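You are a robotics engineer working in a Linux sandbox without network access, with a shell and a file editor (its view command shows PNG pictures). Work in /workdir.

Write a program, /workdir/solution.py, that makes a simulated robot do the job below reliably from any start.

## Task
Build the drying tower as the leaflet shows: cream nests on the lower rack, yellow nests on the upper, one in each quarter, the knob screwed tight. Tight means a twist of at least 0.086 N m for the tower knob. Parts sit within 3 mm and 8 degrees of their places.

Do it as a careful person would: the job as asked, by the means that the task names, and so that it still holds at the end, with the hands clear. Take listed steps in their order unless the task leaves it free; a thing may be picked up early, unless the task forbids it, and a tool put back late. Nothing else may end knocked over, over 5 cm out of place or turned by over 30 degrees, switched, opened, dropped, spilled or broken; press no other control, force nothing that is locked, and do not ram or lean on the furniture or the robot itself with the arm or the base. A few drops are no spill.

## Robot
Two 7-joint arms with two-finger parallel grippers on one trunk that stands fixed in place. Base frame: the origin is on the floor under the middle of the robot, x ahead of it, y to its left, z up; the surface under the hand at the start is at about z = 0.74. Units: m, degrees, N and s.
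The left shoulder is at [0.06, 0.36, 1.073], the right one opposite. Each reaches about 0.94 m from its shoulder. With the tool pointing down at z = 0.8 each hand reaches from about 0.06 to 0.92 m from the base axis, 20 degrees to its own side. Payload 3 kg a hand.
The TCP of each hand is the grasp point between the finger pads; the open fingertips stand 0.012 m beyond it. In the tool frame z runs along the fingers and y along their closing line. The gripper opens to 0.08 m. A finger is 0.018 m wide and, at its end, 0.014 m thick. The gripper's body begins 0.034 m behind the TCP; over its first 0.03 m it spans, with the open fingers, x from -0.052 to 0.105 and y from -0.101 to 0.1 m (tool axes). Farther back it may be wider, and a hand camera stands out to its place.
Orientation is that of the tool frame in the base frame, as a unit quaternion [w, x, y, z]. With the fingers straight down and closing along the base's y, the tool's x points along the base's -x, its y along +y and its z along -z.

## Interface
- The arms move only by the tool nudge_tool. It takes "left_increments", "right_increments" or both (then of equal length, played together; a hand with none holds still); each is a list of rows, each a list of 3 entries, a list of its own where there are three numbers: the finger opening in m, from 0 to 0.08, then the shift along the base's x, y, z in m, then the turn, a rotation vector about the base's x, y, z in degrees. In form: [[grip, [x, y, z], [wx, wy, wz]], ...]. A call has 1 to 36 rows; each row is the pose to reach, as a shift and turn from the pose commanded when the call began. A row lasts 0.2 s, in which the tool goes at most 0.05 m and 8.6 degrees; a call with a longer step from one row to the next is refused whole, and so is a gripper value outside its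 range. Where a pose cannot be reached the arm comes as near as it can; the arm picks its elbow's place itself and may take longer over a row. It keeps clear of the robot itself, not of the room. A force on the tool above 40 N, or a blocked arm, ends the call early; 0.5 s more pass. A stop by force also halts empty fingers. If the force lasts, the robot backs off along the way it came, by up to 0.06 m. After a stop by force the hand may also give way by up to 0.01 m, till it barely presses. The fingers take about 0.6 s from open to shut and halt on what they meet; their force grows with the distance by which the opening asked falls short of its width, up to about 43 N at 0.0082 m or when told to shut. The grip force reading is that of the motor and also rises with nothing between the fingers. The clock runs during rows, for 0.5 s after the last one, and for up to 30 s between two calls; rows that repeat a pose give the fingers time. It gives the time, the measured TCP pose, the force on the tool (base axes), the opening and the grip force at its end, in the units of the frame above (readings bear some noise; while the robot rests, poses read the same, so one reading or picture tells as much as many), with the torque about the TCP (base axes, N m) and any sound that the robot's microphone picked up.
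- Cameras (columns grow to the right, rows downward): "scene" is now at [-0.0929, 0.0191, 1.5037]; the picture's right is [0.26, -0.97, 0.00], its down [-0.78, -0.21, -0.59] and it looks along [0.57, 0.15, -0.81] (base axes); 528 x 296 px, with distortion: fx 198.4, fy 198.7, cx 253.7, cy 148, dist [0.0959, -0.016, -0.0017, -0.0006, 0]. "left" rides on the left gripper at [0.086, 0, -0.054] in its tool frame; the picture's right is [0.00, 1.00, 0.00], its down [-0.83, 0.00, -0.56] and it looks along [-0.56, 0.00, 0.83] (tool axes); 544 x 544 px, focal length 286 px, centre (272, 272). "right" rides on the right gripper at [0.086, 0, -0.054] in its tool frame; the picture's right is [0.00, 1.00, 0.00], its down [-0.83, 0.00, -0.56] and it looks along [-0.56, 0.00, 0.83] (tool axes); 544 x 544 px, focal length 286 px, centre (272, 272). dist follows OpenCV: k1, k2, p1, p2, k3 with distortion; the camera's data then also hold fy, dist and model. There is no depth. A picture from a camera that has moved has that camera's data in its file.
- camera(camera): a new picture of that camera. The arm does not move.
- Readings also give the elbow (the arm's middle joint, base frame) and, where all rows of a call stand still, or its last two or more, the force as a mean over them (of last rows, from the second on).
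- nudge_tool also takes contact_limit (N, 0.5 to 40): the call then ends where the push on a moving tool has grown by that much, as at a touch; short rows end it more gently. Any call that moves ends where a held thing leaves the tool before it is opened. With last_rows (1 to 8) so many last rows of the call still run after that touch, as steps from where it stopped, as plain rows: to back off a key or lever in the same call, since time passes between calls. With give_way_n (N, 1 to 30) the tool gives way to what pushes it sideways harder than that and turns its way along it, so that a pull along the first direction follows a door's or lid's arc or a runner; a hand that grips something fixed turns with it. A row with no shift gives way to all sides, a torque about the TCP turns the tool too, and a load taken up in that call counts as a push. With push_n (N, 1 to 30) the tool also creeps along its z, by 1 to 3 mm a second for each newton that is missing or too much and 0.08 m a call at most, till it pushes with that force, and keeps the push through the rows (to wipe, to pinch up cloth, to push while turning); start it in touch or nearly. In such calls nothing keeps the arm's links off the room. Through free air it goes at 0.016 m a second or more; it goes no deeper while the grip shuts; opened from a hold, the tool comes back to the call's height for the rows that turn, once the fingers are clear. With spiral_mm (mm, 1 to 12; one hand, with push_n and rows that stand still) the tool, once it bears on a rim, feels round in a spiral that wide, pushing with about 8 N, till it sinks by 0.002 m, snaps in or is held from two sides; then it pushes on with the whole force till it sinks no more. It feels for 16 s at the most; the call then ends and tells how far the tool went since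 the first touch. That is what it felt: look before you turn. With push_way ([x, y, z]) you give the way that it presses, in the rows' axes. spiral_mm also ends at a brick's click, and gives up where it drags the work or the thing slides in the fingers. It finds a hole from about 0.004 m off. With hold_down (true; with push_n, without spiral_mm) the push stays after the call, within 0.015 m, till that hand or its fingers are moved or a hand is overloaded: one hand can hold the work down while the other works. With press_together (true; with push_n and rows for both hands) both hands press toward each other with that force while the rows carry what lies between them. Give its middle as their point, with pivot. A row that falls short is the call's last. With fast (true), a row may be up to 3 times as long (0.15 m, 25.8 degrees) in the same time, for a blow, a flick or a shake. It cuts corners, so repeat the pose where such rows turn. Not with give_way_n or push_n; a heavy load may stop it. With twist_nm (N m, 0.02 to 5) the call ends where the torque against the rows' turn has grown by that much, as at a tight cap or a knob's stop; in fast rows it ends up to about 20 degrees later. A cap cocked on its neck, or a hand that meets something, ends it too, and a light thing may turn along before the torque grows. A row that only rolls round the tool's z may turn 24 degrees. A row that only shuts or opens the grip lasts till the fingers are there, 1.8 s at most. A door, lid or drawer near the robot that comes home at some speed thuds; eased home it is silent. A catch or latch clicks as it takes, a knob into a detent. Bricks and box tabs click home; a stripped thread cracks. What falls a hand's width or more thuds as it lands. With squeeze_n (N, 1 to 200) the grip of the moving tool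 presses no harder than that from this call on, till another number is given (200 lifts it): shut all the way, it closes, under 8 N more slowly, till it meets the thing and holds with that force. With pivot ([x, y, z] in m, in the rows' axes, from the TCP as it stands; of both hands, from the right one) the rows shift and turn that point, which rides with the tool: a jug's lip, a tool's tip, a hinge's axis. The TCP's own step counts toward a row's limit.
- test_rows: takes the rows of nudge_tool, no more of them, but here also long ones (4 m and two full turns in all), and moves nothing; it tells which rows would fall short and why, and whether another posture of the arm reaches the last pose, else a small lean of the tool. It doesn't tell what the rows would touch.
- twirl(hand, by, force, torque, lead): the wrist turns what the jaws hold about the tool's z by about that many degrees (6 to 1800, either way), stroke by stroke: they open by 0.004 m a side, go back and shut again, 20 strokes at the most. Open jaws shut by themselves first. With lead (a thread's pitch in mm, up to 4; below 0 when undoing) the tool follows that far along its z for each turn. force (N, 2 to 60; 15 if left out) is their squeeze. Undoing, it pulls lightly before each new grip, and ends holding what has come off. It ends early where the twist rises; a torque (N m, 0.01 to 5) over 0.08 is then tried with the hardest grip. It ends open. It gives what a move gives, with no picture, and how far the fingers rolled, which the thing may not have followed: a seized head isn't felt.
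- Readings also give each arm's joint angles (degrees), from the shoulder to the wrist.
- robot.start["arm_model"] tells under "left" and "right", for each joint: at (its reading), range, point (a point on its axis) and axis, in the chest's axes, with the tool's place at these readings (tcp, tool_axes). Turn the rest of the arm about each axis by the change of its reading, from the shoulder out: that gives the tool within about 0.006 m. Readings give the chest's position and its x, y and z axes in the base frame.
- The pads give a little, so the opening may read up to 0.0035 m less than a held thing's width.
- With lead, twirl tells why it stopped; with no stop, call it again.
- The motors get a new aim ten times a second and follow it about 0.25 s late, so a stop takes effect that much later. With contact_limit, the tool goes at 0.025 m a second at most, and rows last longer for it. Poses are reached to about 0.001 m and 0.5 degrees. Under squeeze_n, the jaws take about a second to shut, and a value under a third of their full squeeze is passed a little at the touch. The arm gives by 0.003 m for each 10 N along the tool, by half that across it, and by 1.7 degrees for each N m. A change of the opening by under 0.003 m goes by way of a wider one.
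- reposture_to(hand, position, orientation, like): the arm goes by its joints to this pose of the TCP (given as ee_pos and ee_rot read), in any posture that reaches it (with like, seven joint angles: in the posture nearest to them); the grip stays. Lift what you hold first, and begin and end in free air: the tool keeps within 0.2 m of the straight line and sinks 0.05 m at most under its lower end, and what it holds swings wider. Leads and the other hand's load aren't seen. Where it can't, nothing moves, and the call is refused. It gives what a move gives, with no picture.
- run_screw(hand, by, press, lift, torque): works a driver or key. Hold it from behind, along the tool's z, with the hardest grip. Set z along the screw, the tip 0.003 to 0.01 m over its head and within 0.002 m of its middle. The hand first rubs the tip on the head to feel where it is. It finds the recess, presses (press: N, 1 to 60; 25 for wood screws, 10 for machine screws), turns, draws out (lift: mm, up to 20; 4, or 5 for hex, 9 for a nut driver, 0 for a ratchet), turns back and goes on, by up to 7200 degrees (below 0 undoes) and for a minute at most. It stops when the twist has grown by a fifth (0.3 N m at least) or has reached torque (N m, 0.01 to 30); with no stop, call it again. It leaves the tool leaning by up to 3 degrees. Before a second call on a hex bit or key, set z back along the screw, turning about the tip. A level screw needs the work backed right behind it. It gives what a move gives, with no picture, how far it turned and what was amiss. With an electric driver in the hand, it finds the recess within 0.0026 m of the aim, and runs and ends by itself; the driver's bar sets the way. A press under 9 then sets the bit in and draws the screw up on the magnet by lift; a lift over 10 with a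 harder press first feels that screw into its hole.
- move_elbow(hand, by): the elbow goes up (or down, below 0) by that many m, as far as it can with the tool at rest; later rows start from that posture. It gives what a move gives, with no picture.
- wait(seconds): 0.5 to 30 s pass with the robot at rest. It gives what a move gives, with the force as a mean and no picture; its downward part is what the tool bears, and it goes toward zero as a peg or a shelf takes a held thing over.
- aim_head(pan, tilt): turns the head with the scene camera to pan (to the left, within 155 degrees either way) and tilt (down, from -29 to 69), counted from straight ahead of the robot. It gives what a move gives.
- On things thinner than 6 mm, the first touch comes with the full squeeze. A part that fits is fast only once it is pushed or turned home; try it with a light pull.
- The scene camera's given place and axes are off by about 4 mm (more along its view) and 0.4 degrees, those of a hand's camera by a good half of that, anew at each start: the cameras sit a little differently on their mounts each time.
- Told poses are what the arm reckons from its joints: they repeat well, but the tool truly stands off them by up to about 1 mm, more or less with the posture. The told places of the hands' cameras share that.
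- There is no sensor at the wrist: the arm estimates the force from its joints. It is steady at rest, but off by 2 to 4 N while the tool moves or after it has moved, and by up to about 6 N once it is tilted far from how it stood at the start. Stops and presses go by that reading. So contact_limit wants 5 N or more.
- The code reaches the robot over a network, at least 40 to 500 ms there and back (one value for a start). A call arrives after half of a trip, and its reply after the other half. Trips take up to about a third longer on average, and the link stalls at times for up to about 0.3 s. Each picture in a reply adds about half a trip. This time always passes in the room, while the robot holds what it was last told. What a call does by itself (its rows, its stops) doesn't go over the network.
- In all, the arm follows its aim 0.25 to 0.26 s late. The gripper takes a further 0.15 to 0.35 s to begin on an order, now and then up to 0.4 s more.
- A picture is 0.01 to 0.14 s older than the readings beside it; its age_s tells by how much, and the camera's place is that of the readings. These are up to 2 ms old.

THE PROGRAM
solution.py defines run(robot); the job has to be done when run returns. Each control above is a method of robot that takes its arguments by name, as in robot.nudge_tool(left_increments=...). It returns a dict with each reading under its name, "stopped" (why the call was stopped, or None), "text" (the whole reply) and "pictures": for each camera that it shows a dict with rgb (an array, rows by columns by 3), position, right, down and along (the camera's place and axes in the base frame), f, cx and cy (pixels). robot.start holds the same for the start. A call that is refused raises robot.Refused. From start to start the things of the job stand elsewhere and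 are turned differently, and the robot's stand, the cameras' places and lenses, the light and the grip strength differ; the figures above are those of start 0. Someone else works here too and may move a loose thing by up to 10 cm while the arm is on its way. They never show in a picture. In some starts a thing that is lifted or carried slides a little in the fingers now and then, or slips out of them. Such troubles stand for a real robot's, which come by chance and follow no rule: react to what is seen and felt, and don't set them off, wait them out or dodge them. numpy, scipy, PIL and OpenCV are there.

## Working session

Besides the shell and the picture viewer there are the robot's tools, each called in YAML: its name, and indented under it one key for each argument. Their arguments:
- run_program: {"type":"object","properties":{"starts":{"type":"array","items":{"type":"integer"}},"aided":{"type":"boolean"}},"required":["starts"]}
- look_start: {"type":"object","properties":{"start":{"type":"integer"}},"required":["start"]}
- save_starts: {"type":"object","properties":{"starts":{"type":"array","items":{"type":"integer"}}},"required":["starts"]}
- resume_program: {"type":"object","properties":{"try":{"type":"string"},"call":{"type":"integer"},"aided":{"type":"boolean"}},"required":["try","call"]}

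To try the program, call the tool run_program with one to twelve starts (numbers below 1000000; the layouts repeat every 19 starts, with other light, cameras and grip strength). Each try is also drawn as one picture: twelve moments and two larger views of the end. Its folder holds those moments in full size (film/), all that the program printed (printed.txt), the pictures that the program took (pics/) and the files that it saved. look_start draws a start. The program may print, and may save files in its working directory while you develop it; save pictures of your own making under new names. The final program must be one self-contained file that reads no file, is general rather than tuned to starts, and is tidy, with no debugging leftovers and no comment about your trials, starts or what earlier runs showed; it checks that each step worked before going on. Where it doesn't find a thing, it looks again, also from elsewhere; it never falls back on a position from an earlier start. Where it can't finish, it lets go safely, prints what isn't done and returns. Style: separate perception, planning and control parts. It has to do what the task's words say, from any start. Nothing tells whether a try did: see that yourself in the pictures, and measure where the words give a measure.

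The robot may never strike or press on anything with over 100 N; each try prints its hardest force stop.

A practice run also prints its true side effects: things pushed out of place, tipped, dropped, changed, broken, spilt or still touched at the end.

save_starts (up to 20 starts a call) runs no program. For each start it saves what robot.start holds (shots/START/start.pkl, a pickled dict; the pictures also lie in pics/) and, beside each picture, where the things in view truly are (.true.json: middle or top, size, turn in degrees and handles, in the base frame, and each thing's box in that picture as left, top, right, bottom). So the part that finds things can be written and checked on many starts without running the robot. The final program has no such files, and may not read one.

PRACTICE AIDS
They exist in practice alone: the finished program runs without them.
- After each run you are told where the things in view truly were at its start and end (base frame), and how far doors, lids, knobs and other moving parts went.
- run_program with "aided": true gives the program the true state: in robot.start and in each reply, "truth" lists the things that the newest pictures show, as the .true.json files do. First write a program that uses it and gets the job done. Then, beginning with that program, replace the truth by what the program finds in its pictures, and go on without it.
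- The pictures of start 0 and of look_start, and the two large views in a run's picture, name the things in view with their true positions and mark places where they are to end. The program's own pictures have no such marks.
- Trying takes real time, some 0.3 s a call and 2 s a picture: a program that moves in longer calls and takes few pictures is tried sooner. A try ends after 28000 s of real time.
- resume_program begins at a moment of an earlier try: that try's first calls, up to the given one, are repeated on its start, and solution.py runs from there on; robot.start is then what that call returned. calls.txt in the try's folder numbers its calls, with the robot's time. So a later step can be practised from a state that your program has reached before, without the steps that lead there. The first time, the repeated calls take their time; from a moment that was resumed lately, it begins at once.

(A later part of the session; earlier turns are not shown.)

```bash
cd /workdir; cat src/0_head.py src/4_job.py
```

```text
"""Builds the drying tower: foot, rack, four cream nests, spacer, rack, four yellow nests, knob.

The file has five parts: the kit, perception, planning, control and the job itself.
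Lengths are in metres and angles in degrees, in the robot's base frame unless noted.
"""
from dataclasses import dataclass, field, replace
from itertools import combinations, product

import cv2
import numpy as np
from scipy.optimize import least_squares
from scipy.spatial.transform import Rotation

# ======================================================================================
# The kit
# ======================================================================================

TABLE = 0.74
UP = np.array([0.0, 0.0, 1.0])


@dataclass(frozen=True, eq=False)
class Kind:
    """A sort of part: how it looks and how it is gripped."""
    name: str
    count: int
    body: tuple       # stacked cylinders as (radius, bottom, top) over the part's underside
    grip_z: float     # height of the TCP over the underside
    width: float      # between the shut fingers
    opening: float    # of the fingers on their way down
    squeeze: float    # N

    @property
    def radius(self):
        return max(r for r, _, _ in self.body)

    @property
    def height(self):
        return max(top for _, _, top in self.body)


FOOT = Kind('foot', 1, ((0.070, 0.0025, 0.016), (0.062, 0.0, 0.024)), 0.086, 0.010, 0.050, 35)
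RACK = Kind('rack', 2, ((0.090, 0.0, 0.020),), 0.020, 0.027, 0.050, 25)
CREAM = Kind('cream nest', 4, ((0.0255, 0.004, 0.0135), (0.023, 0.0, 0.016)), 0.0155, 0.050, 0.068, 3)
YELLOW = replace(CREAM, name='yellow nest')
SPACER = Kind('spacer', 1, ((0.0128, 0.0, 0.034),), 0.033, 0.025, 0.046, 15)
KNOB = Kind('knob', 1, ((0.0103, 0.0, 0.017), (0.017, 0.017, 0.0295), (0.0126, 0.017, 0.034)),
            0.026, 0.0335, 0.054, 15)
ROD = Kind('rod', 0, ((0.005, 0.024, 0.111),), 0, 0, 0, 0)      # fixed in the foot
KINDS = (FOOT, RACK, CREAM, YELLOW, SPACER, KNOB)
NESTS = (CREAM, YELLOW)
LEAFLET_ORDER = (FOOT, RACK, *[CREAM] * 4, SPACER, RACK, *[YELLOW] * 4, KNOB)

ROD_TIP = TABLE + ROD.height
THREAD_PITCH_MM = 1.25
TIGHT_TWIST = 0.16            # N m: well over what counts as tight, and under what turns the whole tower
RACK_INSIDE, RACK_FLOOR, HUB_RADIUS = 0.0844, 0.0045, 0.0145
SPOKE_HALF_WIDTH, SPOKE_TOP = 0.0025, 0.0105
NEST_CIRCLE = 0.0525          # the leaflet has the nests this far out, midway between two spokes


@dataclass(eq=False)
class Part:
    """A part with the place of its underside's middle and its orientation."""
    kind: Kind
    pos: np.ndarray
    rot: Rotation = field(default_factory=Rotation.identity)

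    @property
    def xy(self):
        return self.pos[:2]

    @property
    def yaw(self):
        return yaw_of(self.rot.apply([1, 0, 0]))

    @property
    def axis(self):
        return self.rot.apply(UP)

    @property
    def middle(self):
        return self.pos + self.axis * self.kind.height / 2

    @property
    def tilt(self):
        return np.degrees(np.arccos(np.clip(self.axis[2], -1, 1)))

    @property
    def askew(self):
        return self.tilt > 2

    @property
    def span(self):
        """The heights of its lowest and highest points."""
        sin, cos = np.hypot(*self.axis[:2]), self.axis[2]
        rims = [self.pos[2] + z * cos + side * radius * sin
                for radius, *ends in self.kind.body for z in ends for side in (-1, 1)]
        return min(rims), max(rims)


def flipped(part):
    """The same body with its ends swapped."""
    return Part(part.kind, part.pos + part.axis * part.kind.height, part.rot * tip(0, 180))


def turn(yaw):
    return Rotation.from_euler('z', yaw, degrees=True)


def tip(yaw, tilt):
    """Tips the upright by tilt toward the heading yaw."""
    return Rotation.from_euler('ZY', [yaw, tilt], degrees=True)


def heading(yaw):
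    return np.array([np.cos(np.radians(yaw)), np.sin(np.radians(yaw))])


def yaw_of(vector):
    return np.degrees(np.arctan2(vector[1], vector[0]))


def wrap(angle, period=360):
    return (angle + period / 2) % period - period / 2


def apart(a, b):
    """Level distance between points, or arrays of them."""
    return np.linalg.norm(np.asarray(a)[..., :2] - np.asarray(b)[..., :2], axis=-1)


def at_height(xy, z):
    return np.array([xy[0], xy[1], z])


# ======================================================================================
# The job
# ======================================================================================

NEST_TOLERANCE = 0.0017       # as measured; a nest that is farther off is laid anew
LATE_TOLERANCE = 0.0023       # the same, once the next part of the leaflet is on
MAX_TROUBLES, MAX_STEPS = 24, 120

# Rounds of places to look from, each as x, y toward the hand's own side, and yaw.
OVERVIEWS = (((0.38, 0.22, 0), (0.66, 0.22, 0)),
             ((0.52, 0.10, 0), (0.55, 0.30, -80), (0.62, 0.20, -160)),
             ((0.45, 0.34, 0), (0.55, 0.05, 70), (0.72, 0.10, 0)))


class Builder:
    def __init__(self, robot):
        self.arms = {hand: Arm(robot, hand) for hand in SIDE}
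        self.world = World()
        self.calibrated = False
        self.in_doubt = True          # whether the robot has to look round before it goes on
        self.just_surveyed = False
        self.taken_from = None        # where the part in the hand was picked up

    # ---- Getting about ----

    def partner(self, arm):
        return next(other for other in self.arms.values() if other is not arm)

    def follow_route(self, arm, pose):
        if self.world.room is None:
            arm.move([raised(arm.pose, max(HIGH - arm.pose[2], 0)), pose])
        else:
            arm.move(route(self.world, arm.hand, arm.pose, pose, arm.points))

    def travel(self, arm, pose):
        """Goes to a pose by a clear way. An empty arm that would twist up is straightened high over the table."""
        pose = unwound(arm.hand, pose)
        if nears_parked_hand(arm.hand, pose):
            other = self.partner(arm)
            other.move([raised(parking(other.hand), 0.22)])
        if arm.load is None and arm.twisted_for(pose):
            self.follow_route(arm, staging(arm.hand, arm.pose))
            arm.reposture(staging(arm.hand, pose))
        self.follow_route(arm, pose)

    def park(self, arm):
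        goal = parking(arm.hand)
        if apart(arm.pose, goal) > 0.01 or arm.pose[2] < goal[2] - 0.01:
            self.travel(arm, goal)

    def look_from(self, hand, pose, opening):
        """Gives the table to one arm, and takes a picture with it."""
        arm = self.arms[hand]
        self.park(self.partner(arm))
        arm.opening = opening
        self.travel(arm, pose)
        return arm.look()

    # ---- Looking round ----

    def overview(self, stations):
        """Pictures from high up, by both hands."""
        return [self.look_from(hand, np.array([x, 0.08 + side * y, HIGH + 0.02, side * yaw, 0]), WIDE_OPEN)
                for hand, side in SIDE.items() for x, y, yaw in stations]

    def calibrate(self):
        """Learns how each camera sits on its hand. Returns the pictures taken for it."""
        views = self.overview(OVERVIEWS[0])
        for arm in self.arms.values():
            arm.lens.paint = measure_paint([view for view in views if view.lens is arm.lens])
        self.world.room = Room(views, [])
        for hand in reversed(SIDE):
            pose, close = calibration_pose(self.world.room, hand), []
            for twist in np.array([130, 45, -45, -130]) * SIDE[hand]:
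                pose[3] += twist - wrist_turn(hand, pose)
                close.append(self.look_from(hand, pose, WIDE_OPEN))
            if calibrate(close + [view for view in views if view.lens is close[0].lens]) > 0.5:
                print(f'The {hand} camera could not be checked against the table.')
            views += close
        self.calibrated = True
        return views

    def find_tower(self, views):
        """Returns whether the tower's deck was seen; if not, the tower is taken to be where it was."""
        world = self.world
        kind, base = (world.deck.kind, world.deck.pos[2]) if world.tower else (FOOT, TABLE)
        sightings = [sighting for view in views for sighting in detect(kind, view, base)
                     if not world.tower or apart(sighting.part.pos, world.deck.pos) < 0.13]
        for deck in confirmed(sightings, views, [])[:1]:
            world.tower = world.tower or [deck]
            world.move_tower(deck)
            return True
        return False

    def take_stock(self, views):
        """Finds the tower, and the loose parts that stand on the table or in a rack. Returns whether the deck shows."""
        world = self.world
        stood, world.loose = [part for part in world.loose if stands_on_table(part)], []

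        def surely_upright(part):
            """From high up, a spacer or knob that has fallen over looks much like one that stands."""
            unmoved = any(old.kind is part.kind and apart(old.pos, part.pos) < 0.006 for old in stood)
            return part.kind not in (SPACER, KNOB) or world.open_room is None or unmoved

        deck_shows = self.find_tower(views)
        if deck_shows:
            world.tower = [part for part in world.tower if part not in world.deck_nests]
        if world.tower:
            for kind in world.lost:
                world.admit(filter(surely_upright, find_on_table(kind, views, world.tower + [world.rod])))
            for rack in [part for part in [world.deck] + world.loose if part.kind is RACK]:
                for kind in (kind for kind in world.lost if kind in NESTS):
                    world.admit(find_in_rack(kind, rack, views, [world.rod]))
            world.room = Room(views, world.parts)
        return deck_shows

    def find_fallen(self, views, deck_shows):
        """Looks from near by wherever the colour of a lost part shows. A deck that does not may be under a rack."""
        world = self.world

        def known():
            return [part for part in world.parts if deck_shows or part is not world.deck]

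        for kind in world.lost:
            for spot in likely_spots(kind, views, known(), world.open_room):
                choices = [close_viewpoints(world, kind, spot, hand) for hand in SIDE]
                if kind in world.lost and any(choices):
                    options = min(filter(None, choices), key=lambda options: options[0].cost + options[1].cost)
                    close = [self.look_from(option.hand, option.pose, WIDE_OPEN) for option in options]
                    part = find_any_way_up(kind, spot, close, known())
                    if part is not None:
                        world.admit([settled(world, part)])
                        world.room = Room(views + close, world.parts)

    def survey(self, views):
        """Takes stock from these pictures, and from more as long as the tower or a part is not found."""
        world = self.world
        for stations in (*OVERVIEWS[1:], None):
            deck_shows = self.take_stock(views)
            if world.lost and world.open_room:
                self.find_fallen(views, deck_shows)
            if not stations or (deck_shows and not world.lost) or any(part.kind is RACK for part in astray(world)):
                break
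            views = views + self.overview(stations)
        if not world.tower:
            raise Trouble('the foot is not to be seen')
        if not world.lost:
            world.open_room = world.room
        deck_clear = not any(world.on_deck(part) or part.kind is RACK for part in astray(world))
        for part in sorted(world.loose, key=lambda part: part.kind not in NESTS):
            if part.kind is world.deck_colour and world.on_deck(part) and deck_clear:
                self.inspect_nest(part, SIDE)
            elif part.kind is not KNOB and is_seated(world, part):
                world.add_to_tower(part)
        self.in_doubt, self.just_surveyed = False, True

    # ---- Checks on the way ----

    def locate_tower(self, view, covers=()):
        world, expected = self.world, replace(self.world.deck)
        guesses = expected, with_spokes(expected, view)
        sighting = max((fit(guess, view, covers=[world.rod, *covers]) for guess in guesses), key=quality)
        if sighting.good:
            world.move_tower(sighting.part)
        if not (sighting.good and sighting.bears_out(expected, 0.014)):
            raise Trouble('the tower is not where it was')

    def check_nests(self, view, covers=()):
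        for nest in self.world.deck_nests:
            sighting = fit(nest, view, covers=[self.world.rod, *covers])
            if sighting.seen > 0.8 and not sighting.bears_out(nest, 0.005):
                raise Trouble(f'a {nest.kind.name} has left its place')

    def check_round(self, view, part, reach):
        if not self.just_surveyed and self.world.room.strangers(view, self.world.parts, part.xy, reach):
            raise Trouble(f'something new lies by the {part.kind.name}')

    def check_load(self, arm, view):
        """Follows a part that has slid down between the fingers."""
        held = arm.from_tool(arm.load)
        sighting = fit(held, view, covers=[self.world.rod], moves=0.4 * UP_AND_DOWN)
        if sighting.match > 0.6 and abs(sighting.part.pos[2] - held.pos[2]) > 0.002:
            arm.load = arm.to_tool(sighting.part)

    # ---- Picking up and setting down ----

    def reach_for(self, part, option):
        """Brings the open fingers round a part, correcting its place on the way."""
        world, arm, kind, planned = self.world, self.arms[option.hand], part.kind, replace(part)
        opening = CROSSWISE_OPENING if option.crosswise else opening_for(part)
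        view = self.look_from(arm.hand, raised(option.pose, HOVER), opening)
        covers = [] if kind is FOOT or (kind is KNOB and world.on_rod(part)) else [world.rod]
        sighting = fit(part, view, covers=covers)
        if world.on_deck(part) and kind is not RACK and sighting.seen < 0.6:
            self.locate_tower(view)
        elif sighting.bears_out(part, 0.014):
            part.pos, part.rot = sighting.part.pos, sighting.part.rot
        else:
            raise Trouble(f'the {kind.name} is not where it was')
        self.check_round(view, part, kind.radius + 0.04)
        pose = option.pose + np.r_[part.xy - planned.xy, 0, wrap(part.yaw - planned.yaw), 0]
        arm.move([raised(pose, 0.035)], step=0.015)
        if not arm.feel_to(pose):
            raise Trouble(f'the hand touched something on its way to the {kind.name}')
        if stands_on_table(part):
            sighting = fit(part, arm.look(), covers=covers)
            if sighting.match < 0.3 or apart(sighting.part.pos, part.pos) > 0.006:
                raise Trouble(f'the {kind.name} has moved')
        return arm

    def pick(self, part, option, lift=HOVER):
        world, arm = self.world, self.reach_for(part, option)
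        if option.crosswise:      # it is carried and laid down as if it stood
            arm.shut(part.kind, widest=np.hypot(2 * part.kind.radius, part.kind.height))
            arm.load = arm.to_tool(Part(part.kind, at_height(part.middle, part.span[0])))
        else:
            arm.shut(part.kind)
            arm.load = min(map(arm.to_tool, either_end_up(part)), key=tilt_left)
        arm.load.pos[1] = 0
        self.taken_from = part.pos
        if part.kind is not FOOT:
            world.loose.remove(part)
        if way_out(world, part).any():
            arm.feel_to(arm.pose + np.r_[way_out(world, part), 0.002, 0, 0])
        arm.rise(max(lift, ROD_TIP + 0.02 - part.pos[2]) if world.on_rod(part) else lift)
        return arm

    def lower_onto_table(self, arm, spot, yaw, regardless):
        """Returns whether the load got down to the table there; unless regardless, it is lifted again if not."""
        world, kind = self.world, arm.load.kind
        self.travel(arm, raised(poses_holding(arm.load, spot, [yaw])[0], HOVER))
        view = arm.look()
        self.check_load(arm, view)
        in_view = world.parts + [arm.from_tool(arm.load)]
        if regardless or not world.room.strangers(view, in_view, spot[:2], kind.radius + 0.015):
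            pose = unwound(arm.hand, poses_holding(arm.load, spot, [yaw])[0])
            arm.feel_to(raised(pose, 0.0015 if kind in NESTS else -0.002), force=5)
            if regardless or arm.pose[2] < pose[2] + 0.007:
                return True
            arm.rise(HOVER)
        return False

    def set_down(self, arm, site, takers):
        """Stands the held part on a free place on the table. Returns it as it is seen there."""
        world, kind, taken = self.world, arm.load.kind, []
        for last_try in (False, False, False, True):
            option = resting_place(world, arm.hand, arm.load, self.taken_from, site, takers, taken)
            if option is None:
                raise Trouble(f'there is no room to set the {kind.name} down')
            taken.append(at_height(option.pose[:3] + orientation(option.pose).apply(arm.load.pos), TABLE))
            if self.lower_onto_table(arm, taken[-1], option.pose[3], regardless=last_try):
                break
        part = Part(kind, taken[-1], turn(arm.from_tool(arm.load).yaw))
        arm.open(kind.opening)
        arm.rise(HOVER)
        sighting = fit(part, arm.look(), covers=[world.rod])
        if not (sighting.good and sighting.bears_out(part, 0.014)):
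            raise Trouble(f'the {kind.name} does not stand where it was set down')
        return sighting.part

    def move_foot(self, site):
        world = self.world
        foot = world.tower[0]
        options = [grasp(world, foot, hand, leans=(lean,)) for hand, lean in product(SIDE, (0, 12, -12, -24))]
        option = best(option for option in options if option and reaches(option.hand, np.r_[site, option.pose[2:]]))
        if option is None:
            raise Trouble('neither hand can move the foot')
        arm = self.pick(foot, option, lift=0.007)
        if not arm.feel_to(np.r_[arm.pose[:2] + site - foot.xy, arm.pose[2:]], force=9):
            print('The foot met something on its way.')
        arm.feel_to(raised(arm.pose, -0.006), force=8)
        foot.pos = at_height(arm.from_tool(arm.load).pos, TABLE)
        arm.open(FOOT.opening)
        arm.rise(HOVER)
        self.locate_tower(arm.look())

    # ---- Adding to the tower ----

    def bring_over(self, arm, yaw, height):
        """Carries the load to this height over its seat, and measures both again there."""
        kind = arm.load.kind
        self.travel(arm, poses_holding(arm.load, at_height(seat(self.world, kind, yaw).pos, height), [yaw])[0])
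        view = arm.look()
        self.check_load(arm, view)
        if kind is not RACK:
            self.locate_tower(view, [arm.from_tool(arm.load)])
        return seat(self.world, kind, yaw)

    def lay_nest(self, arm, yaw):
        world, kind = self.world, arm.load.kind
        target = self.bring_over(arm, yaw, world.deck.pos[2] + HOVER)
        pose = poses_holding(arm.load, target.pos + UP * 0.001, [yaw_of(target.xy - world.deck.xy)])[0]
        pose = unwound(arm.hand, pose)
        pose[2] = max(pose[2], grip_point(target)[2])
        arm.line_up(raised(pose, 0.02))
        arm.feel_to(pose, force=5)
        if arm.pose[2] > pose[2] + 0.004:
            raise Trouble(f'something is in the way of the {kind.name}')
        arm.open(NEST_OPENING_IN_RACK)
        arm.rise(HOVER)
        world.loose.append(target)
        self.inspect_nest(target, [arm.hand])

    def inspect_nest(self, nest, hands):
        """Measures a nest on the tower from near by, and counts it as done if it lies in its place."""
        world, errors = self.world, []
        choices = [nest_viewpoints(world, nest, hand, self.arms[hand].pose[3]) for hand in hands]
        if not any(choices):
            raise Trouble(f'the {nest.kind.name} cannot be seen from near by')
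        for option in min(filter(None, choices), key=lambda options: options[0].cost - 5 * len(options)):
            view = self.look_from(option.hand, option.pose, NEST_OPENING_IN_RACK)
            self.locate_tower(view)
            sighting = fit(nest, view, covers=[world.rod])
            if not sighting.bears_out(nest, 0.014):
                raise Trouble(f'the {nest.kind.name} does not lie flat in its quarter')
            place = seat(world, nest.kind, yaw_of(nest.xy - world.deck.xy)).pos
            errors.append(sighting.part.pos - place)
            nest.pos = place + np.mean(errors, axis=0)
        miss = np.linalg.norm(np.mean(errors, axis=0))
        print(f'A {nest.kind.name} lies {miss * 1000:.1f} mm from its place.')
        if miss < (LATE_TOLERANCE if world.stack_top > world.deck.span[1] + 0.01 else NEST_TOLERANCE):
            world.add_to_tower(nest)

    def meet_rod(self, arm, yaw, lead_in):
        """Gets the load's hole over the rod's tip, by lead_in if it can. Returns how far it is on."""
        world = self.world
        target = self.bring_over(arm, yaw, ROD_TIP + 0.02)
        touch = unwound(arm.hand, poses_holding(arm.load, at_height(target.xy, ROD_TIP), [yaw])[0])
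        arm.line_up(raised(touch, 0.004))
        arm.feel_to(raised(touch, -lead_in - 0.002), force=5, step=0.0015)
        if arm.pose[2] > touch[2] - lead_in:
            arm.feel_round()
            world.shift_tower(arm.from_tool(arm.load).xy)
        return touch[2] - arm.pose[2]

    def slide_on(self, arm, yaw):
        world, kind = self.world, arm.load.kind
        if self.meet_rod(arm, yaw, lead_in=0.007) < 0.007:
            raise Trouble(f'the {kind.name} missed the rod')
        way = min(arm.from_tool(arm.load).pos[2] - world.stack_top + 0.002, arm.pose[2] - LOWEST_OVER_ROD)
        arm.feel_to(raised(arm.pose, -way), force=5)
        held = arm.from_tool(arm.load)
        if kind is RACK and held.pos[2] < ROD_TIP - 0.03 and not rod_shows(held, arm.look()):
            raise Trouble('the rack missed the rod')
        arm.open(kind.opening)
        arm.rise(ROD_TIP + 0.04 - arm.pose[2])
        target = replace(seat(world, kind), rot=turn(held.yaw))
        if kind is RACK:
            sighting = fit(target, arm.look(), covers=[world.rod], moves=MOVES[[0, 1, 2, 5]])
        else:
            sighting = fit(target, arm.look(), moves=UP_AND_DOWN)
        if not (sighting.bears_out(target, 0.006) and is_seated(world, sighting.part)):
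            raise Trouble(f'the {kind.name} is not seated')
        world.add_to_tower(sighting.part)

    def tighten(self, arm):
        """Screws home the knob, which is on the rod and between the fingers."""
        world = self.world
        tight = arm.screw(15, TIGHT_TWIST)
        world.shift_tower(arm.pose)
        arm.open(KNOB.opening)
        arm.rise(HOVER)
        other_sides = close_viewpoints(world, KNOB, seat(world, KNOB).middle, arm.hand)
        for pose in [arm.pose] + [option.pose for option in other_sides] if tight else ():
            view = self.look_from(arm.hand, pose, KNOB.opening)
            self.locate_tower(view, [seat(world, KNOB)])
            knob = seat(world, KNOB)
            sighting = fit(knob, view, moves=UP_AND_DOWN)
            if sighting.bears_out(knob, 0.003):
                world.add_to_tower(knob)
                return self.check_nests(view, [knob])
        raise Trouble('the knob is not screwed home')

    # ---- The order of things ----

    def move_aside(self, parts, site):
        """Stands the first of these parts that a hand can take on the table. Returns whether there was one."""
        for part in parts:
            option = best(grasp(self.world, part, hand) for hand in SIDE)
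            if option is None and part.askew and part.kind in (SPACER, KNOB):
                option = best(crosswise_grasp(self.world, part, hand) for hand in SIDE)
            if option:
                print(f'Moving a {part.kind.name} aside.')
                put = self.set_down(self.pick(part, option), site, list(SIDE))
                if stands_on_table(part):
                    self.world.loose.append(put)
                else:      # it takes a closer look to tell whether a fallen part stands again
                    self.in_doubt = True
                return True
        return False

    def make_room(self):
        """Does one thing that the next rack has to wait for. Returns False if there is none."""
        world = self.world
        site = choose_site(world) if len(world.tower) == 1 else world.deck.xy
        if self.move_aside(in_the_way(world, site), site):
            return True
        if apart(site, world.deck.pos) > 0:
            print('Moving the foot to where both hands can work on it.')
            self.move_foot(site)
            return True
        return False

    def look_ahead(self, place):
        """A rack in the hand hides the tower, so the hand looks at the tower first."""
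        view = self.look_from(place.hand, raised(place.pose, ROD_TIP + 0.03 - place.pose[2]), RACK.opening)
        self.locate_tower(view)
        self.check_nests(view)
        self.check_round(view, self.world.deck, RACK.radius + 0.02)

    def add_next(self):
        world, kind = self.world, self.world.next_kind
        part, option = next_grasp(world)
        if part is None:
            raise Trouble(f'no {kind.name} can be taken and put on')
        if kind is KNOB and world.on_rod(part):
            arm = self.reach_for(part, option)
            world.loose.remove(part)
            return self.tighten(arm)
        place = placing(world, kind, option.hand) if kind is RACK else None
        if place:
            self.look_ahead(place)
        arm = self.pick(part, option)
        place = place or placing(world, kind, arm.hand, arm.pose[3])
        if place is None or option.pose[4] != 0:
            print(f'Bringing a {kind.name} nearer.')
            takers = [hand for hand in SIDE if placing(world, kind, hand)] or list(SIDE)
            world.loose.append(self.set_down(arm, world.deck.xy, takers))
        elif kind in NESTS:
            self.lay_nest(arm, place.pose[3])
        elif kind is KNOB:
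            if self.meet_rod(arm, place.pose[3], lead_in=0.004) < 0.001:
                raise Trouble('the knob missed the rod')
            self.tighten(arm)
        else:
            self.slide_on(arm, place.pose[3])

    def step(self):
        world = self.world
        tidied = self.move_aside(astray(world), world.deck.xy) or (world.next_kind is RACK and self.make_room())
        if not tidied:
            self.add_next()
        self.just_surveyed = False

    def let_go(self):
        """Sets down what a hand still holds, and takes both hands out of the way."""
        world = self.world
        for arm in sorted(self.arms.values(), key=lambda arm: arm.pose[2]):
            if arm.opening == 0 and (arm.load is None or arm.load.kind is FOOT):
                arm.open(min(arm.width + 0.02, WIDE_OPEN))
            over_tower = world.tower and apart(arm.pose, world.deck.pos) < 0.1
            clear = ROD_TIP + 0.055 if over_tower else TABLE + 0.065
            if arm.pose[2] < clear - 0.005:
                arm.rise(clear - arm.pose[2])
            try:
                if arm.load is not None:
                    self.set_down(arm, world.deck.xy, list(SIDE))
            finally:
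                if arm.load is not None:
                    arm.put_straight_down()
            self.park(arm)

    def note(self, trouble):
        print(f'Trouble: {trouble}.')
        arm = min(self.arms.values(), key=lambda arm: arm.pose[2])
        self.world.setbacks.append((arm.hand, arm.pose))
        self.in_doubt = True

    def build(self):
        for _ in range(MAX_STEPS):
            try:
                if not self.calibrated:
                    self.survey(self.calibrate())
                elif self.in_doubt:
                    self.let_go()
                    self.survey(self.overview(OVERVIEWS[0]))
                if self.world.next_kind is None:
                    return
                self.step()
            except Trouble as trouble:
                self.note(trouble)
                if len(self.world.setbacks) > MAX_TROUBLES:
                    return

    def finish(self):
        for _ in range(3):
            try:
                return self.let_go()
            except Trouble as trouble:
                self.note(trouble)


def run(robot):
    builder = Builder(robot)
    builder.build()
    builder.finish()
    left = [kind.name for kind in builder.world.missing]
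    print(f'Not done: {", ".join(left)}.' if left else 'The tower is built and its knob is tight.')
```

```bash
cd /workdir; cat src/2_planning.py
```

```text
# ======================================================================================
# Planning
#
# A pose of a hand is [x, y, z, yaw, lean] of its TCP; most functions take arrays of them.
# At yaw 0 the camera is on the robot's side. The hand leans about its closing line, toward
# its camera where lean is over 0.
# ======================================================================================

SIDE = {'left': 1, 'right': -1}
FINGERS_DOWN = Rotation.from_quat([0, 1, 0, 0])
WIDE_OPEN = 0.08
HIGH = TABLE + 0.32           # a hand at this height passes over all that stands on the table
HOVER = 0.05                  # a hand looks from this far over the place where it will grip or let go
LEAST_GAP, SAFE_GAP, GOOD_GAP = 0.003, 0.011, 0.015
LOWEST_OVER_ROD = ROD_TIP - 0.029      # any lower, and the rod's tip would meet the hand
NEST_GRIP_IN_RACK = 0.020     # keeps the fingertips over the spokes and the camera's stalk over the rod
NEST_OPENING_IN_RACK = 0.060
CROSSWISE_OPENING = 0.064     # takes in a fallen spacer or knob whichever way it points
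FALLEN_GRIP = 0.0245          # along a fallen part's axis: high enough for the hand to lean over as it stands it up
FALLEN_LEANS = (22, 12, 0, -12, -24, -35, -48)
LEAN_RANGE = (-56, 22)        # beyond these the hand or its camera meets the table


@dataclass
class World:
    """What is known."""
    tower: list = field(default_factory=list)
    loose: list = field(default_factory=list)
    room: Room = None
    open_room: Room = None                            # the room as it was when last no part was lost
    setbacks: list = field(default_factory=list)      # hands and poses at which something went wrong

    @property
    def rod(self):
        return Part(ROD, self.tower[0].pos)

    @property
    def parts(self):
        return self.loose + self.tower + ([self.rod] if self.tower else [])

    @property
    def deck(self):
        """The top rack, or the foot before there is one."""
        return [part for part in self.tower if part.kind in (FOOT, RACK)][-1]

    @property
    def deck_nests(self):
        return [part for part in self.tower if part.kind in NESTS and part.pos[2] > self.deck.pos[2]]

    @property
    def deck_colour(self):
        return (None, CREAM, YELLOW)[sum(part.kind is RACK for part in self.tower)]

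    @property
    def stack_top(self):
        return max(part.pos[2] + part.kind.height for part in self.tower if part.kind not in NESTS)

    @property
    def missing(self):
        """The kinds of part that the tower still lacks, in the leaflet's order."""
        kinds = list(LEAFLET_ORDER)
        for part in self.tower:
            kinds.remove(part.kind)
        return kinds

    @property
    def next_kind(self):
        return next(iter(self.missing), None)

    @property
    def lost(self):
        """The kinds of part that are neither on the tower nor known to lie anywhere."""
        return [kind for kind in KINDS if self.missing.count(kind) > sum(part.kind is kind for part in self.loose)]

    def admit(self, parts):
        for part in parts:
            if part.kind in self.lost and not any(overlap(part, other) for other in self.loose + self.tower):
                self.loose.append(part)

    def add_to_tower(self, part):
        """Counts a part as done; one on the rod is taken to sit exactly in its place."""
        self.loose = [other for other in self.loose if other is not part]
        self.tower.append(part if part.kind in NESTS else replace(seat(self, part.kind), rot=part.rot))

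    def on_rod(self, part):
        return apart(part.middle, self.rod.pos) < 0.015 and part.kind is not FOOT

    def on_deck(self, part):
        return apart(part.middle, self.rod.pos) < RACK_INSIDE and part.span[0] > self.deck.pos[2] + 0.001

    def move_tower(self, deck):
        """Takes over a new measurement of the deck for the whole tower and what lies on it."""
        old = replace(self.deck)
        swing = turn(wrap(deck.yaw - old.yaw, 90))
        for part in self.tower + [part for part in self.loose if self.on_deck(part)]:
            part.pos = at_height(deck.xy, old.pos[2]) + swing.apply(part.pos - old.pos)
        self.deck.rot = swing * old.rot

    def shift_tower(self, xy):
        self.move_tower(replace(self.deck, pos=at_height(xy, self.deck.pos[2])))


# ---- What an arm can reach ----

def shoulder(hand):
    return np.array([0.06, 0.36 * SIDE[hand], 1.073])


def make_poses(pos, yaws, lean=0.0):
    poses = np.zeros((len(yaws), 5))
    poses[:, :3], poses[:, 3], poses[:, 4] = pos, yaws, lean
    return poses


def raised(poses, by):
    return poses + np.array([0, 0, by, 0, 0])


def orientation(poses):
    return Rotation.from_euler('ZY', poses[..., 3:] * [1, -1], degrees=True) * FINGERS_DOWN


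def bearing(hand, poses):
    return yaw_of((poses[..., :2] - shoulder(hand)[:2]).T)


def wrist_turn(hand, poses):
    """How far the last joint is from the middle of its range."""
    return poses[..., 3] - bearing(hand, poses) + 45 * SIDE[hand]


def unwound(hand, poses):
    """The same poses, with the yaw that the wrist can take."""
    poses, twist = np.array(poses, float), wrist_turn(hand, poses)
    poses[..., 3] += wrap(twist) - twist
    return poses


def stretch(hand, poses):
    """The distance from the shoulder to the wrist."""
    along = orientation(poses).apply(UP)
    arm = poses[..., :3] - 0.207 * along - shoulder(hand)
    return np.hypot((arm * along).sum(-1), np.linalg.norm(np.cross(arm, along), axis=-1) - 0.088)


def reaches(hand, poses):
    length, lean = stretch(hand, poses), poses[..., 4]
    return ((length > 0.24) & (length < np.where(lean < -30, 0.715, 0.705)) & (SIDE[hand] * poses[..., 1] > -0.2) &
            (np.abs(wrist_turn(hand, poses)) < np.where(np.abs(lean) > 40, 100, 154)))


def parking(hand):
    return np.array([0.38, 0.44 * SIDE[hand], HIGH, 0, 0])


def nears_parked_hand(hand, pose):
    """Whether the wrist of a leaning hand may swing that far over to the other side."""
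    return SIDE[hand] * pose[1] - 0.25 * abs(np.sin(np.radians(pose[4]))) < -0.21


def staging(hand, pose):
    """A high, upright pose on the arm's way out to a pose, with the wrist already turned for it."""
    return np.r_[shoulder(hand)[:2] + 0.5 * heading(bearing(hand, pose)), HIGH, pose[3], 0]


def easy_joints(hand, pose):
    """Roughly the joint angles for a pose with the elbow up."""
    out = bearing(hand, pose)
    return np.array([-SIDE[hand] * out, 0, 0, 130, 0, 55, SIDE[hand] * (pose[3] - out)])


# ---- How near a hand comes to things ----

def plate(xs, ys, z):
    xs, ys = (np.linspace(low, high, int((high - low) / 0.012) + 2) for low, high in (xs, ys))
    return [(x, y, z) for x in xs for y in ys]


def circle(radius, z):
    angles = np.linspace(0, 2 * np.pi, int(radius * 420) + 4, endpoint=False)
    return [(radius * np.cos(a), radius * np.sin(a), z) for a in angles]


HAND_BODY = np.array(
    plate((-0.021, 0.021), (-0.101, 0.101), -0.034) + plate((-0.052, -0.028), (-0.016, 0.016), -0.043) +
    plate((0.070, 0.105), (-0.023, 0.023), -0.036) + plate((0.030, 0.062), (-0.016, 0.016), -0.068) +
    [(x, y, -0.07) for x in (-0.032, 0.032) for y in np.linspace(-0.1, 0.1, 11)] +
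    circle(0.05, -0.11) + circle(0.06, -0.19))
WRIST = np.array(circle(0.14, -0.24))      # counts only for a hand that leans far over
FINGER = np.array([(x, y, z) for x in (-0.009, 0.009)
                   for y, z in ((0, 0.012), (0.015, 0.012), (0.016, -0.008), (0.028, -0.021))])


def hand_points(opening, load=None):
    """Points on the underside of the hand and of its load, in the tool's frame."""
    finger = FINGER + [0, opening / 2, 0]
    points = [HAND_BODY, finger, finger * [1, -1, 1]]
    if load is not None:
        rings = [point for radius in np.arange(load.kind.radius, 0, -0.018) for point in circle(radius, 0)]
        points.append(load.rot.apply(rings + circle(load.kind.radius, load.kind.height)) + load.pos)
    return np.concatenate(points)


def overlap(a, b):
    """Whether two sightings must be of the same thing."""
    level = apart(a.middle, b.middle)
    if any(part.kind is RACK and part.askew for part in (a, b)):      # it may lean on anything
        return a.kind is b.kind and np.linalg.norm(a.middle - b.middle) < 0.015
    if (a.kind is RACK) != (b.kind is RACK):
        return abs(a.span[0] - b.span[0]) < 0.002 and level < 0.07
    return abs(a.middle[2] - b.middle[2]) < 0.012 and level < a.kind.radius + b.kind.radius - 0.015


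def solids(part):
    """A part as upright tubes round its middle: inner radius, outer radius and the height of the top."""
    if part.askew:
        return [(-1, np.hypot(part.kind.radius, part.kind.height / 2), part.span[1])]
    if part.kind is RACK:
        tubes = [(RACK_INSIDE, RACK.radius, RACK.height), (-1, HUB_RADIUS, RACK.height), (-1, RACK.radius, RACK_FLOOR)]
    else:
        tubes = [(-1, part.kind.radius, part.kind.height)]
    return [(inner, outer, part.pos[2] + top) for inner, outer, top in tubes]


def clearance(world, poses, points, ignore=()):
    """For each pose, the least gap between these points of the hand and anything else."""
    if np.abs(poses[:, 4]).min() > 40:
        points = np.concatenate([points, WRIST])
    placed = points @ orientation(poses).as_matrix().transpose(0, 2, 1) + poses[:, None, :3]
    gaps = np.where(placed[..., 2] < TABLE + 0.002, -1, world.room.gap(placed)).min(1)
    for part in world.parts:
        near = apart(poses, part.pos) < part.kind.radius + 0.3
        if near.any() and part not in ignore and part.kind not in ignore:
            out, z = apart(placed[near], part.middle), placed[near, :, 2]
            for inner, outer, top in solids(part):
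                gap = np.maximum(np.maximum(out - outer, inner - out), z - top).min(1)
                gaps[near] = np.minimum(gaps[near], gap)
    return gaps


@dataclass
class Option:
    cost: float
    hand: str
    pose: np.ndarray
    gap: float
    crosswise: bool = False       # a grasp that takes no heed of how the part points


def best(options):
    return min((option for option in options if option), key=lambda option: option.cost, default=None)


def best_pose(world, hand, poses, points, ignore=(), lift=HOVER, near_yaw=None):
    """The roomiest and least strained of these poses, or None if none will do."""
    poses = unwound(hand, poses)
    poses = poses[reaches(hand, poses) & reaches(hand, raised(poses, lift))]
    if not len(poses):
        return None
    gaps = clearance(world, poses, points, ignore)
    swing = wrist_turn(hand, poses) if near_yaw is None else poses[:, 3] - near_yaw
    costs = (100 * np.maximum(GOOD_GAP - gaps, 0) + 15 * np.maximum(0.035 - gaps, 0) + np.abs(poses[:, 4]) / 40 +
             20 * np.maximum(stretch(hand, poses) - 0.675, 0) + np.abs(swing) / 900)
    for failed in (pose for side, pose in world.setbacks if side == hand):
        costs += (apart(poses, failed) < 0.03) & (np.abs(wrap(poses[:, 3] - failed[3])) < 50)
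    return best(Option(cost, hand, pose, gap) for cost, pose, gap in zip(costs, poses, gaps) if gap >= LEAST_GAP)


# ---- Where to grip, and where things go ----

ALL_YAWS = np.arange(0, 360, 10)


def stands_on_table(part):
    return not part.askew and part.pos[2] < TABLE + RACK_FLOOR / 2


def in_rack(part):
    return part.kind in NESTS and not stands_on_table(part)


def opening_for(part):
    return NEST_OPENING_IN_RACK if in_rack(part) else part.kind.opening


def grip_point(part, lean=0.0):
    height = NEST_GRIP_IN_RACK if in_rack(part) else part.kind.grip_z
    return part.pos + UP * (height + 0.008 * abs(np.sin(np.radians(lean))))


def grip_yaws(part):
    """A rack is taken by its hub with the fingers between the spokes, the others any way round."""
    if part.kind is RACK:
        return part.yaw + np.arange(45, 360, 90)
    return np.arange(0, 360, 5) if in_rack(part) else ALL_YAWS


def lowest_grip(part):
    """The lowest place for the TCP with a part on the tower."""
    point = grip_point(part)
    return point if part.kind in NESTS else at_height(point, max(point[2], LOWEST_OVER_ROD))


def grasp(world, part, hand, leans=(0, 12, -12, -24, -35), near_yaw=None):
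    points = hand_points(opening_for(part))
    if world.on_rod(part):
        return best_pose(world, hand, make_poses(lowest_grip(part), grip_yaws(part)), points, [part, ROD])
    if part.askew:
        return righting_grasp(world, part, hand)
    ignore, choice = [part, ROD] if part.kind is FOOT else [part], None
    for lean in leans:
        if choice is None or choice.cost > abs(lean) / 40 + 0.3:
            poses = make_poses(grip_point(part, lean), grip_yaws(part), lean)
            choice = best([choice, best_pose(world, hand, poses, points, ignore, near_yaw=near_yaw)])
    return choice


def upright_lean(axis):
    """The lean at which a load stands upright, from its axis in the tool's frame."""
    return np.degrees(np.arctan2(-axis[0], -axis[2]))


def tilt_left(load):
    """How far a load stays from upright when the hand leans as far as it can."""
    needed = upright_lean(load.axis)
    return abs(needed - np.clip(needed, *LEAN_RANGE))


def either_end_up(part):
    return [part, flipped(part)] if part.kind not in (KNOB, RACK) and part.tilt > 45 else [part]


def lowest_beside(fallen, lean):
    """The height of the TCP at which the fingertips stay just over what a part lies on."""
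    return fallen.span[0] + 0.0155 + 0.008 * abs(np.sin(np.radians(lean)))


def righting_grasp(world, fallen, hand):
    """A grasp of a fallen part from which the hand can best lean over to stand it up."""
    kind, options = fallen.kind, []
    yaws = np.r_[yaw_of(fallen.axis) + np.array([0, 180]), grip_yaws(fallen)[::1 if kind is RACK else 3]]
    leans = FALLEN_LEANS if kind is RACK else FALLEN_LEANS[:-1]
    for part, yaw, lean, rise in product(either_end_up(fallen), yaws, leans, (0, 0.008, 0.016)):
        point = part.pos + part.axis * (kind.grip_z + 0.002 if kind in NESTS else FALLEN_GRIP)
        height = max(point[2] + 0.008 * (part.tilt > 135), lowest_beside(part, lean)) + rise
        poses = make_poses(at_height(point, height), [yaw], lean)
        load = replace(part, rot=orientation(poses[0]).inv() * part.rot)
        if abs(load.axis[1]) < 0.15 and (kind is not RACK or abs(upright_lean(load.axis)) < 16):
            option = best_pose(world, hand, poses, hand_points(opening_for(part)), [fallen])
            over_spoke = kind is RACK and abs(wrap(yaw - part.yaw, 90)) < 25
            extra = tilt_left(load) / 8 + over_spoke + 1000 * rise
            options.append(option and replace(option, cost=option.cost + extra))
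    return best(options)


def crosswise_grasp(world, fallen, hand):
    """A grasp round the middle of a fallen spacer or knob, however it points. It only serves to carry it."""
    options = []
    for lean in FALLEN_LEANS:
        poses = make_poses(at_height(fallen.middle, lowest_beside(fallen, lean)), ALL_YAWS, lean)
        options.append(best_pose(world, hand, poses, hand_points(CROSSWISE_OPENING), [fallen]))
    return best(replace(option, crosswise=True) for option in options if option)


def seat(world, kind, yaw=0):
    """Where the next part belongs. For a nest, yaw tells the quarter."""
    deck = world.deck
    if kind in NESTS:
        diagonal = yaw + wrap(deck.yaw + 45 - yaw, 90)
        return Part(kind, at_height(deck.xy + NEST_CIRCLE * heading(diagonal), deck.pos[2] + RACK_FLOOR))
    return Part(kind, at_height(deck.xy, world.stack_top), turn(deck.yaw if deck.kind is RACK else 0))


def is_seated(world, part):
    """Whether a part is the next one for the rod, and sits on it as it should."""
    if part.kind is not world.next_kind or part.askew or not world.on_rod(part):
        return False
    in_line = part.kind is not RACK or world.deck.kind is FOOT or abs(wrap(part.yaw - world.deck.yaw, 90)) < 4
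    return in_line and abs(part.pos[2] - world.stack_top) < 0.004


def placing(world, kind, hand, near_yaw=None):
    """The best pose for this hand to put the next part on the tower."""
    if kind in NESTS:       # with the camera toward the rod, which is taller than the hand's other side
        yaws = [yaw for yaw in world.deck.yaw + np.arange(45, 360, 90)
                if all(apart(seat(world, kind, yaw).pos, other.pos) > 2 * kind.radius + 0.002
                       for other in world.deck_nests + [part for part in world.loose if in_rack(part)])]
    else:
        yaws = grip_yaws(seat(world, kind))
    targets = [seat(world, kind, yaw) for yaw in yaws]
    if not targets:
        return None
    poses = make_poses([lowest_grip(target) for target in targets], yaws)
    ignore = [] if kind in NESTS else [ROD, *world.tower]
    return best_pose(world, hand, poses, hand_points(opening_for(targets[0])), ignore, near_yaw=near_yaw)


def next_grasp(world):
    """Which loose part goes on next, and how it is taken; neither, if no hand could put it on."""
    kind, choices = world.next_kind, []
    for part in [part for part in world.loose if part.kind is kind and not part.askew]:
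        rest = replace(world, loose=[other for other in world.loose if other is not part])
        places = {hand: placing(rest, kind, hand) for hand in SIDE}
        for hand, place in places.items():
            upright = place and grasp(world, part, hand, leans=(0,), near_yaw=place.pose[3])
            option = upright or grasp(world, part, hand) or grasp(world, part, hand, leans=(22, -48))
            if option and any(places.values()):
                cost = option.cost + (0 if upright else 1.5) - (9 if world.on_deck(part) else 0)
                choices.append((cost + apart(part.pos, world.deck.pos), part, option))
    return min(choices, key=lambda choice: choice[0])[1:] if choices else (None, None)


def nest_viewpoints(world, nest, hand, near_yaw):
    """Poses over a nest on the tower, turned to either side so that the rod does not hide it; best first."""
    over, options = at_height(nest.pos, max(nest.pos[2] + 0.07, ROD_TIP - 0.012)), []
    for swing in (-40, 40):
        poses = make_poses(over, [yaw_of(nest.xy - world.deck.xy) + swing])
        options.append(best_pose(world, hand, poses, hand_points(NEST_OPENING_IN_RACK), lift=0, near_yaw=near_yaw))
    return sorted(filter(None, options), key=lambda option: option.cost)


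def close_viewpoints(world, kind, spot, hand):
    """Two poses over a spot, well turned from each other; or none."""
    points = hand_points(WIDE_OPEN)
    for rise, lean in product(np.array([0.045, 0.09, 0.14]) + kind.radius, (0, -24)):
        first = best_pose(world, hand, make_poses(spot + UP * rise, ALL_YAWS, lean), points, lift=0)
        for swing in (90, 55) if first else ():
            poses = make_poses(spot + UP * rise, first.pose[3] + np.array([-swing, swing]), lean)
            second = best_pose(world, hand, poses, points, lift=0, near_yaw=first.pose[3])
            if second:
                return [replace(first, cost=first.cost + 20 * rise), second]
    return []


# ---- Where the tower is built, and what has to make way ----

def settled(world, part):
    """A part put exactly on the rod, table or rack that it was measured to be about on."""
    if part.kind is KNOB and apart(part.middle, world.rod.pos) < 0.01:
        return Part(KNOB, at_height(world.rod.pos, part.middle[2] - KNOB.height / 2))
    if part.kind is SPACER and 60 < part.tilt < 120 and part.span[0] < TABLE + 0.003:
        rot = tip(yaw_of(part.axis), 90)
        return Part(SPACER, at_height(part.middle, TABLE + SPACER.radius) - rot.apply(UP) * SPACER.height / 2, rot)
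    floors = [TABLE] + [rack.pos[2] + RACK_FLOOR for rack in world.parts
                        if rack.kind is RACK and apart(rack.pos, part.pos) < RACK_INSIDE]
    floor = min(floors, key=lambda z: abs(z - part.pos[2]))
    rests = not part.askew and abs(floor - part.pos[2]) < 0.004
    return replace(part, pos=at_height(part.pos, floor)) if rests else part


def astray(world):
    """Loose parts that neither stand on the table nor are near their place on the tower; highest first."""
    def near_place(part):
        if part.kind is KNOB:      # it may be screwed on, so it is never pulled off a full stack
            return world.on_rod(part) and RACK not in world.missing
        return part.kind is world.deck_colour and world.on_deck(part) and not part.askew

    parts = [part for part in world.loose if not (stands_on_table(part) or near_place(part))]
    return sorted(parts, key=lambda part: -part.span[1])


def way_out(world, part):
    """How far a part on the table has to be drawn out from under the racks' rim before it can be lifted."""
    if world.deck.kind is not RACK or part.kind is RACK or part.span[0] > TABLE + 0.005:
        return np.zeros(2)
    short = RACK.radius + part.kind.radius + 0.01 - apart(part.middle, world.deck.pos)
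    return max(short, 0) * heading(yaw_of(part.middle - world.deck.pos))


def off_track(points, start, end):
    run = end[:2] - start[:2]
    along = np.clip((points[..., :2] - start[:2]) @ run / (run @ run + 1e-9), 0, 1)
    return apart(points, start[:2] + along[..., None] * run)


def crowds(part, foot, site):
    """Whether a part lies in the foot's way to a site, or under the racks there."""
    return (off_track(part.pos, foot.pos, site) < FOOT.radius + part.kind.radius + 0.008 or
            apart(part.pos, site) < RACK.radius + part.kind.radius + 0.007)


def choose_site(world):
    """A place for the tower with room for the hands and in reach of both; if it can be, where the foot is."""
    foot, room = world.tower[0], world.room

    def suits(xy, spare):
        point = np.concatenate([xy, np.full_like(xy[..., :1], TABLE + 0.06)], -1)
        reach = np.maximum(*(apart(xy, shoulder(hand)) for hand in SIDE))
        return ((reach < 0.735 - spare) & (np.abs(xy[..., 1]) < 0.14) & (room.gap(point) > 0.135 + spare) &
                (room.bare[room.cell(point)] > FOOT.radius + spare))

    if suits(foot.xy, 0):
        return foot.xy
    cells = room.grid[::2, ::2, :2].reshape(-1, 2)
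    sites = cells[suits(cells, 0.012)]

    def effort(site):
        return 8 * apart(site, foot.pos) + sum(
            crowds(part, foot, site) * (3 if part.kind is RACK else 1) for part in world.loose)

    return min(sites, key=effort, default=foot.xy)


def with_next_rack(world, site):
    """The world as it will be with the tower at this site and one more rack on it."""
    tower = [replace(part, pos=part.pos + at_height(site - world.deck.xy, 0)) for part in world.tower]
    return replace(world, tower=tower + [Part(RACK, at_height(site, world.stack_top))])


def in_the_way(world, site):
    """Loose parts that hinder the next rack, or that could not be taken once it is on."""
    future = with_next_rack(world, site)

    def hemmed_in(part):
        options = (grasp(future, part, hand, leans=(lean,)) for lean, hand in product((0, 12, -12, -24), SIDE))
        return apart(part.pos, site) < 0.22 and not any(option and option.gap > SAFE_GAP for option in options)

    last_rack = sum(part.kind is RACK for part in world.loose) == 1
    return [part for part in world.loose if stands_on_table(part) and not (last_rack and part.kind is RACK)
            and (crowds(part, world.tower[0], site) or hemmed_in(part))]


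def setting_lean(load):
    """The lean at which a load stands most nearly upright, and still comes down before the hand does."""
    points = hand_points(load.kind.opening)
    for lean in np.linspace(np.clip(upright_lean(load.axis), *LEAN_RANGE), 0, 12):
        rot = orientation(np.array([0, 0, 0, 0, lean]))
        if rot.apply(points)[:, 2].min() > Part(load.kind, rot.apply(load.pos), rot * load.rot).span[0] + 0.0022:
            break
    return lean


def poses_holding(load, pos, yaws):
    """Poses that stand a load, given in the tool's frame, at pos: upright, or as nearly as the hand can lean."""
    poses = make_poses(pos, yaws, setting_lean(load))
    poses[:, :3] -= orientation(poses).apply(load.pos)
    return raised(poses, -Part(load.kind, np.zeros(3), orientation(poses[0]) * load.rot).span[0])


def resting_place(world, hand, load, near, site, takers, taken=()):
    """A pose to set a load down on the table, where one of the takers will get it with an upright hand."""
    kind, room = load.kind, world.room
    cells = room.grid[::3, ::3].reshape(-1, 3)
    leaning, reach = abs(upright_lean(load.axis)) > 40, apart(cells, shoulder(hand))
    others = [(other.middle, other.kind.radius) for other in world.loose] + [(spot, 0.03) for spot in taken]
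    margin = np.min([room.bare[room.cell(cells)] - kind.radius - (0.04 if leaning else 0.015),
                     off_track(cells, world.tower[0].pos, site) - FOOT.radius - kind.radius - 0.02,
                     apart(cells, site) - (0.165 if kind in NESTS else 0.21),
                     0.74 - np.min([apart(cells, shoulder(taker)) for taker in takers], axis=0),
                     reach - 0.40, 0.76 - reach,
                     *(apart(cells, spot) - radius - kind.radius - 0.025 for spot, radius in others)], axis=0)
    fits = margin > min(0, margin.max() - 0.008)      # on a crowded table, the roomiest places have to do
    future = with_next_rack(world, site) if world.next_kind is RACK else world
    options, spare = [], []
    for spot in sorted(cells[fits], key=lambda cell: apart(cell, near))[::2]:
        down = best_pose(world, hand, poses_holding(load, spot, ALL_YAWS), hand_points(kind.opening))
        up = down and best(grasp(future, Part(kind, spot), taker, leans=(0,)) for taker in takers)
        spare.append(down)
        if up and up.gap > SAFE_GAP:
            options.append(replace(down, cost=down.cost + up.cost + 2 * apart(spot, near)))
            if len(options) == 12:
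                break
    return best(options) or best(spare)


def calibration_pose(room, hand):
    """A low place over much bare table, where the hand can turn all round."""
    world = World(room=room)
    cells = room.grid[::6, ::6].reshape(-1, 3)
    bare = cv2.blur((room.bare > 0).astype(np.float32), (61, 61))[room.cell(cells)]
    cells = cells[np.argsort(0.3 * np.abs(apart(cells, shoulder(hand)) - 0.52) - bare)]
    for height, cell in product((0.17, 0.25), cells[:150]):
        poses = make_poses(cell + UP * height, np.arange(0, 360, 30))
        if 0.35 < stretch(hand, poses[0]) < 0.6 and SIDE[hand] * cell[1] > -0.1:
            if clearance(world, poses, hand_points(WIDE_OPEN)).min() > 0.03:
                return poses[0]
    return np.array([0.5, 0.15 * SIDE[hand], HIGH, 0, 0])


# ---- Ways from pose to pose ----

def in_steps(waypoints, length, angle):
    """Poses along straight legs from the first waypoint on, as a list for each leg."""
    legs = []
    for start, end in zip(waypoints, waypoints[1:]):
        change = end - start
        count = int(np.ceil(max(np.linalg.norm(change[:3]) / length, np.linalg.norm(change[3:]) / angle, 0.01)))
        legs.append(start + np.outer(np.arange(1, count + 1) / count, change))
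    return legs


def route(world, hand, start, end, points):
    """Waypoints for the lowest clear way: up, across (drawn back if need be) and down."""
    wanted = min(GOOD_GAP, clearance(world, np.array([start, end]), points).min() - 0.002)
    floor, fallback = max(min(start[2], HIGH + 0.03), end[2]), (-np.inf, [end])
    heights = [floor] + [z for z in TABLE + np.array([0.11, 0.14, 0.17, 0.20, 0.32]) if z > floor + 0.005]
    ways = sorted(product(heights, (0, 0.07, 0.14), (0, 0.07, 0.14)), key=lambda way: 2 * way[0] + way[1] + way[2])
    for z, back_start, back_end in ways:
        first, last = raised(start, z - start[2]), raised(end, z - end[2])
        corners = [start, first, first - [back_start, 0, 0, 0, 0], last - [back_end, 0, 0, 0, 0], last, end]
        corners = [b for a, b in zip(corners, corners[1:]) if np.abs(b - a).max() > 1e-4] or [end]
        poses = np.concatenate(in_steps([start] + corners, 0.015, 7))
        length = stretch(hand, poses)
        if length.max() < max(0.706, length[0], length[-1]) + 0.002 and length.min() > 0.23:
            gap = clearance(world, poses, points).min()
            if gap >= wanted:
                return corners
            fallback = max(fallback, (gap, corners), key=lambda option: option[0])
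    return fallback[1]
```

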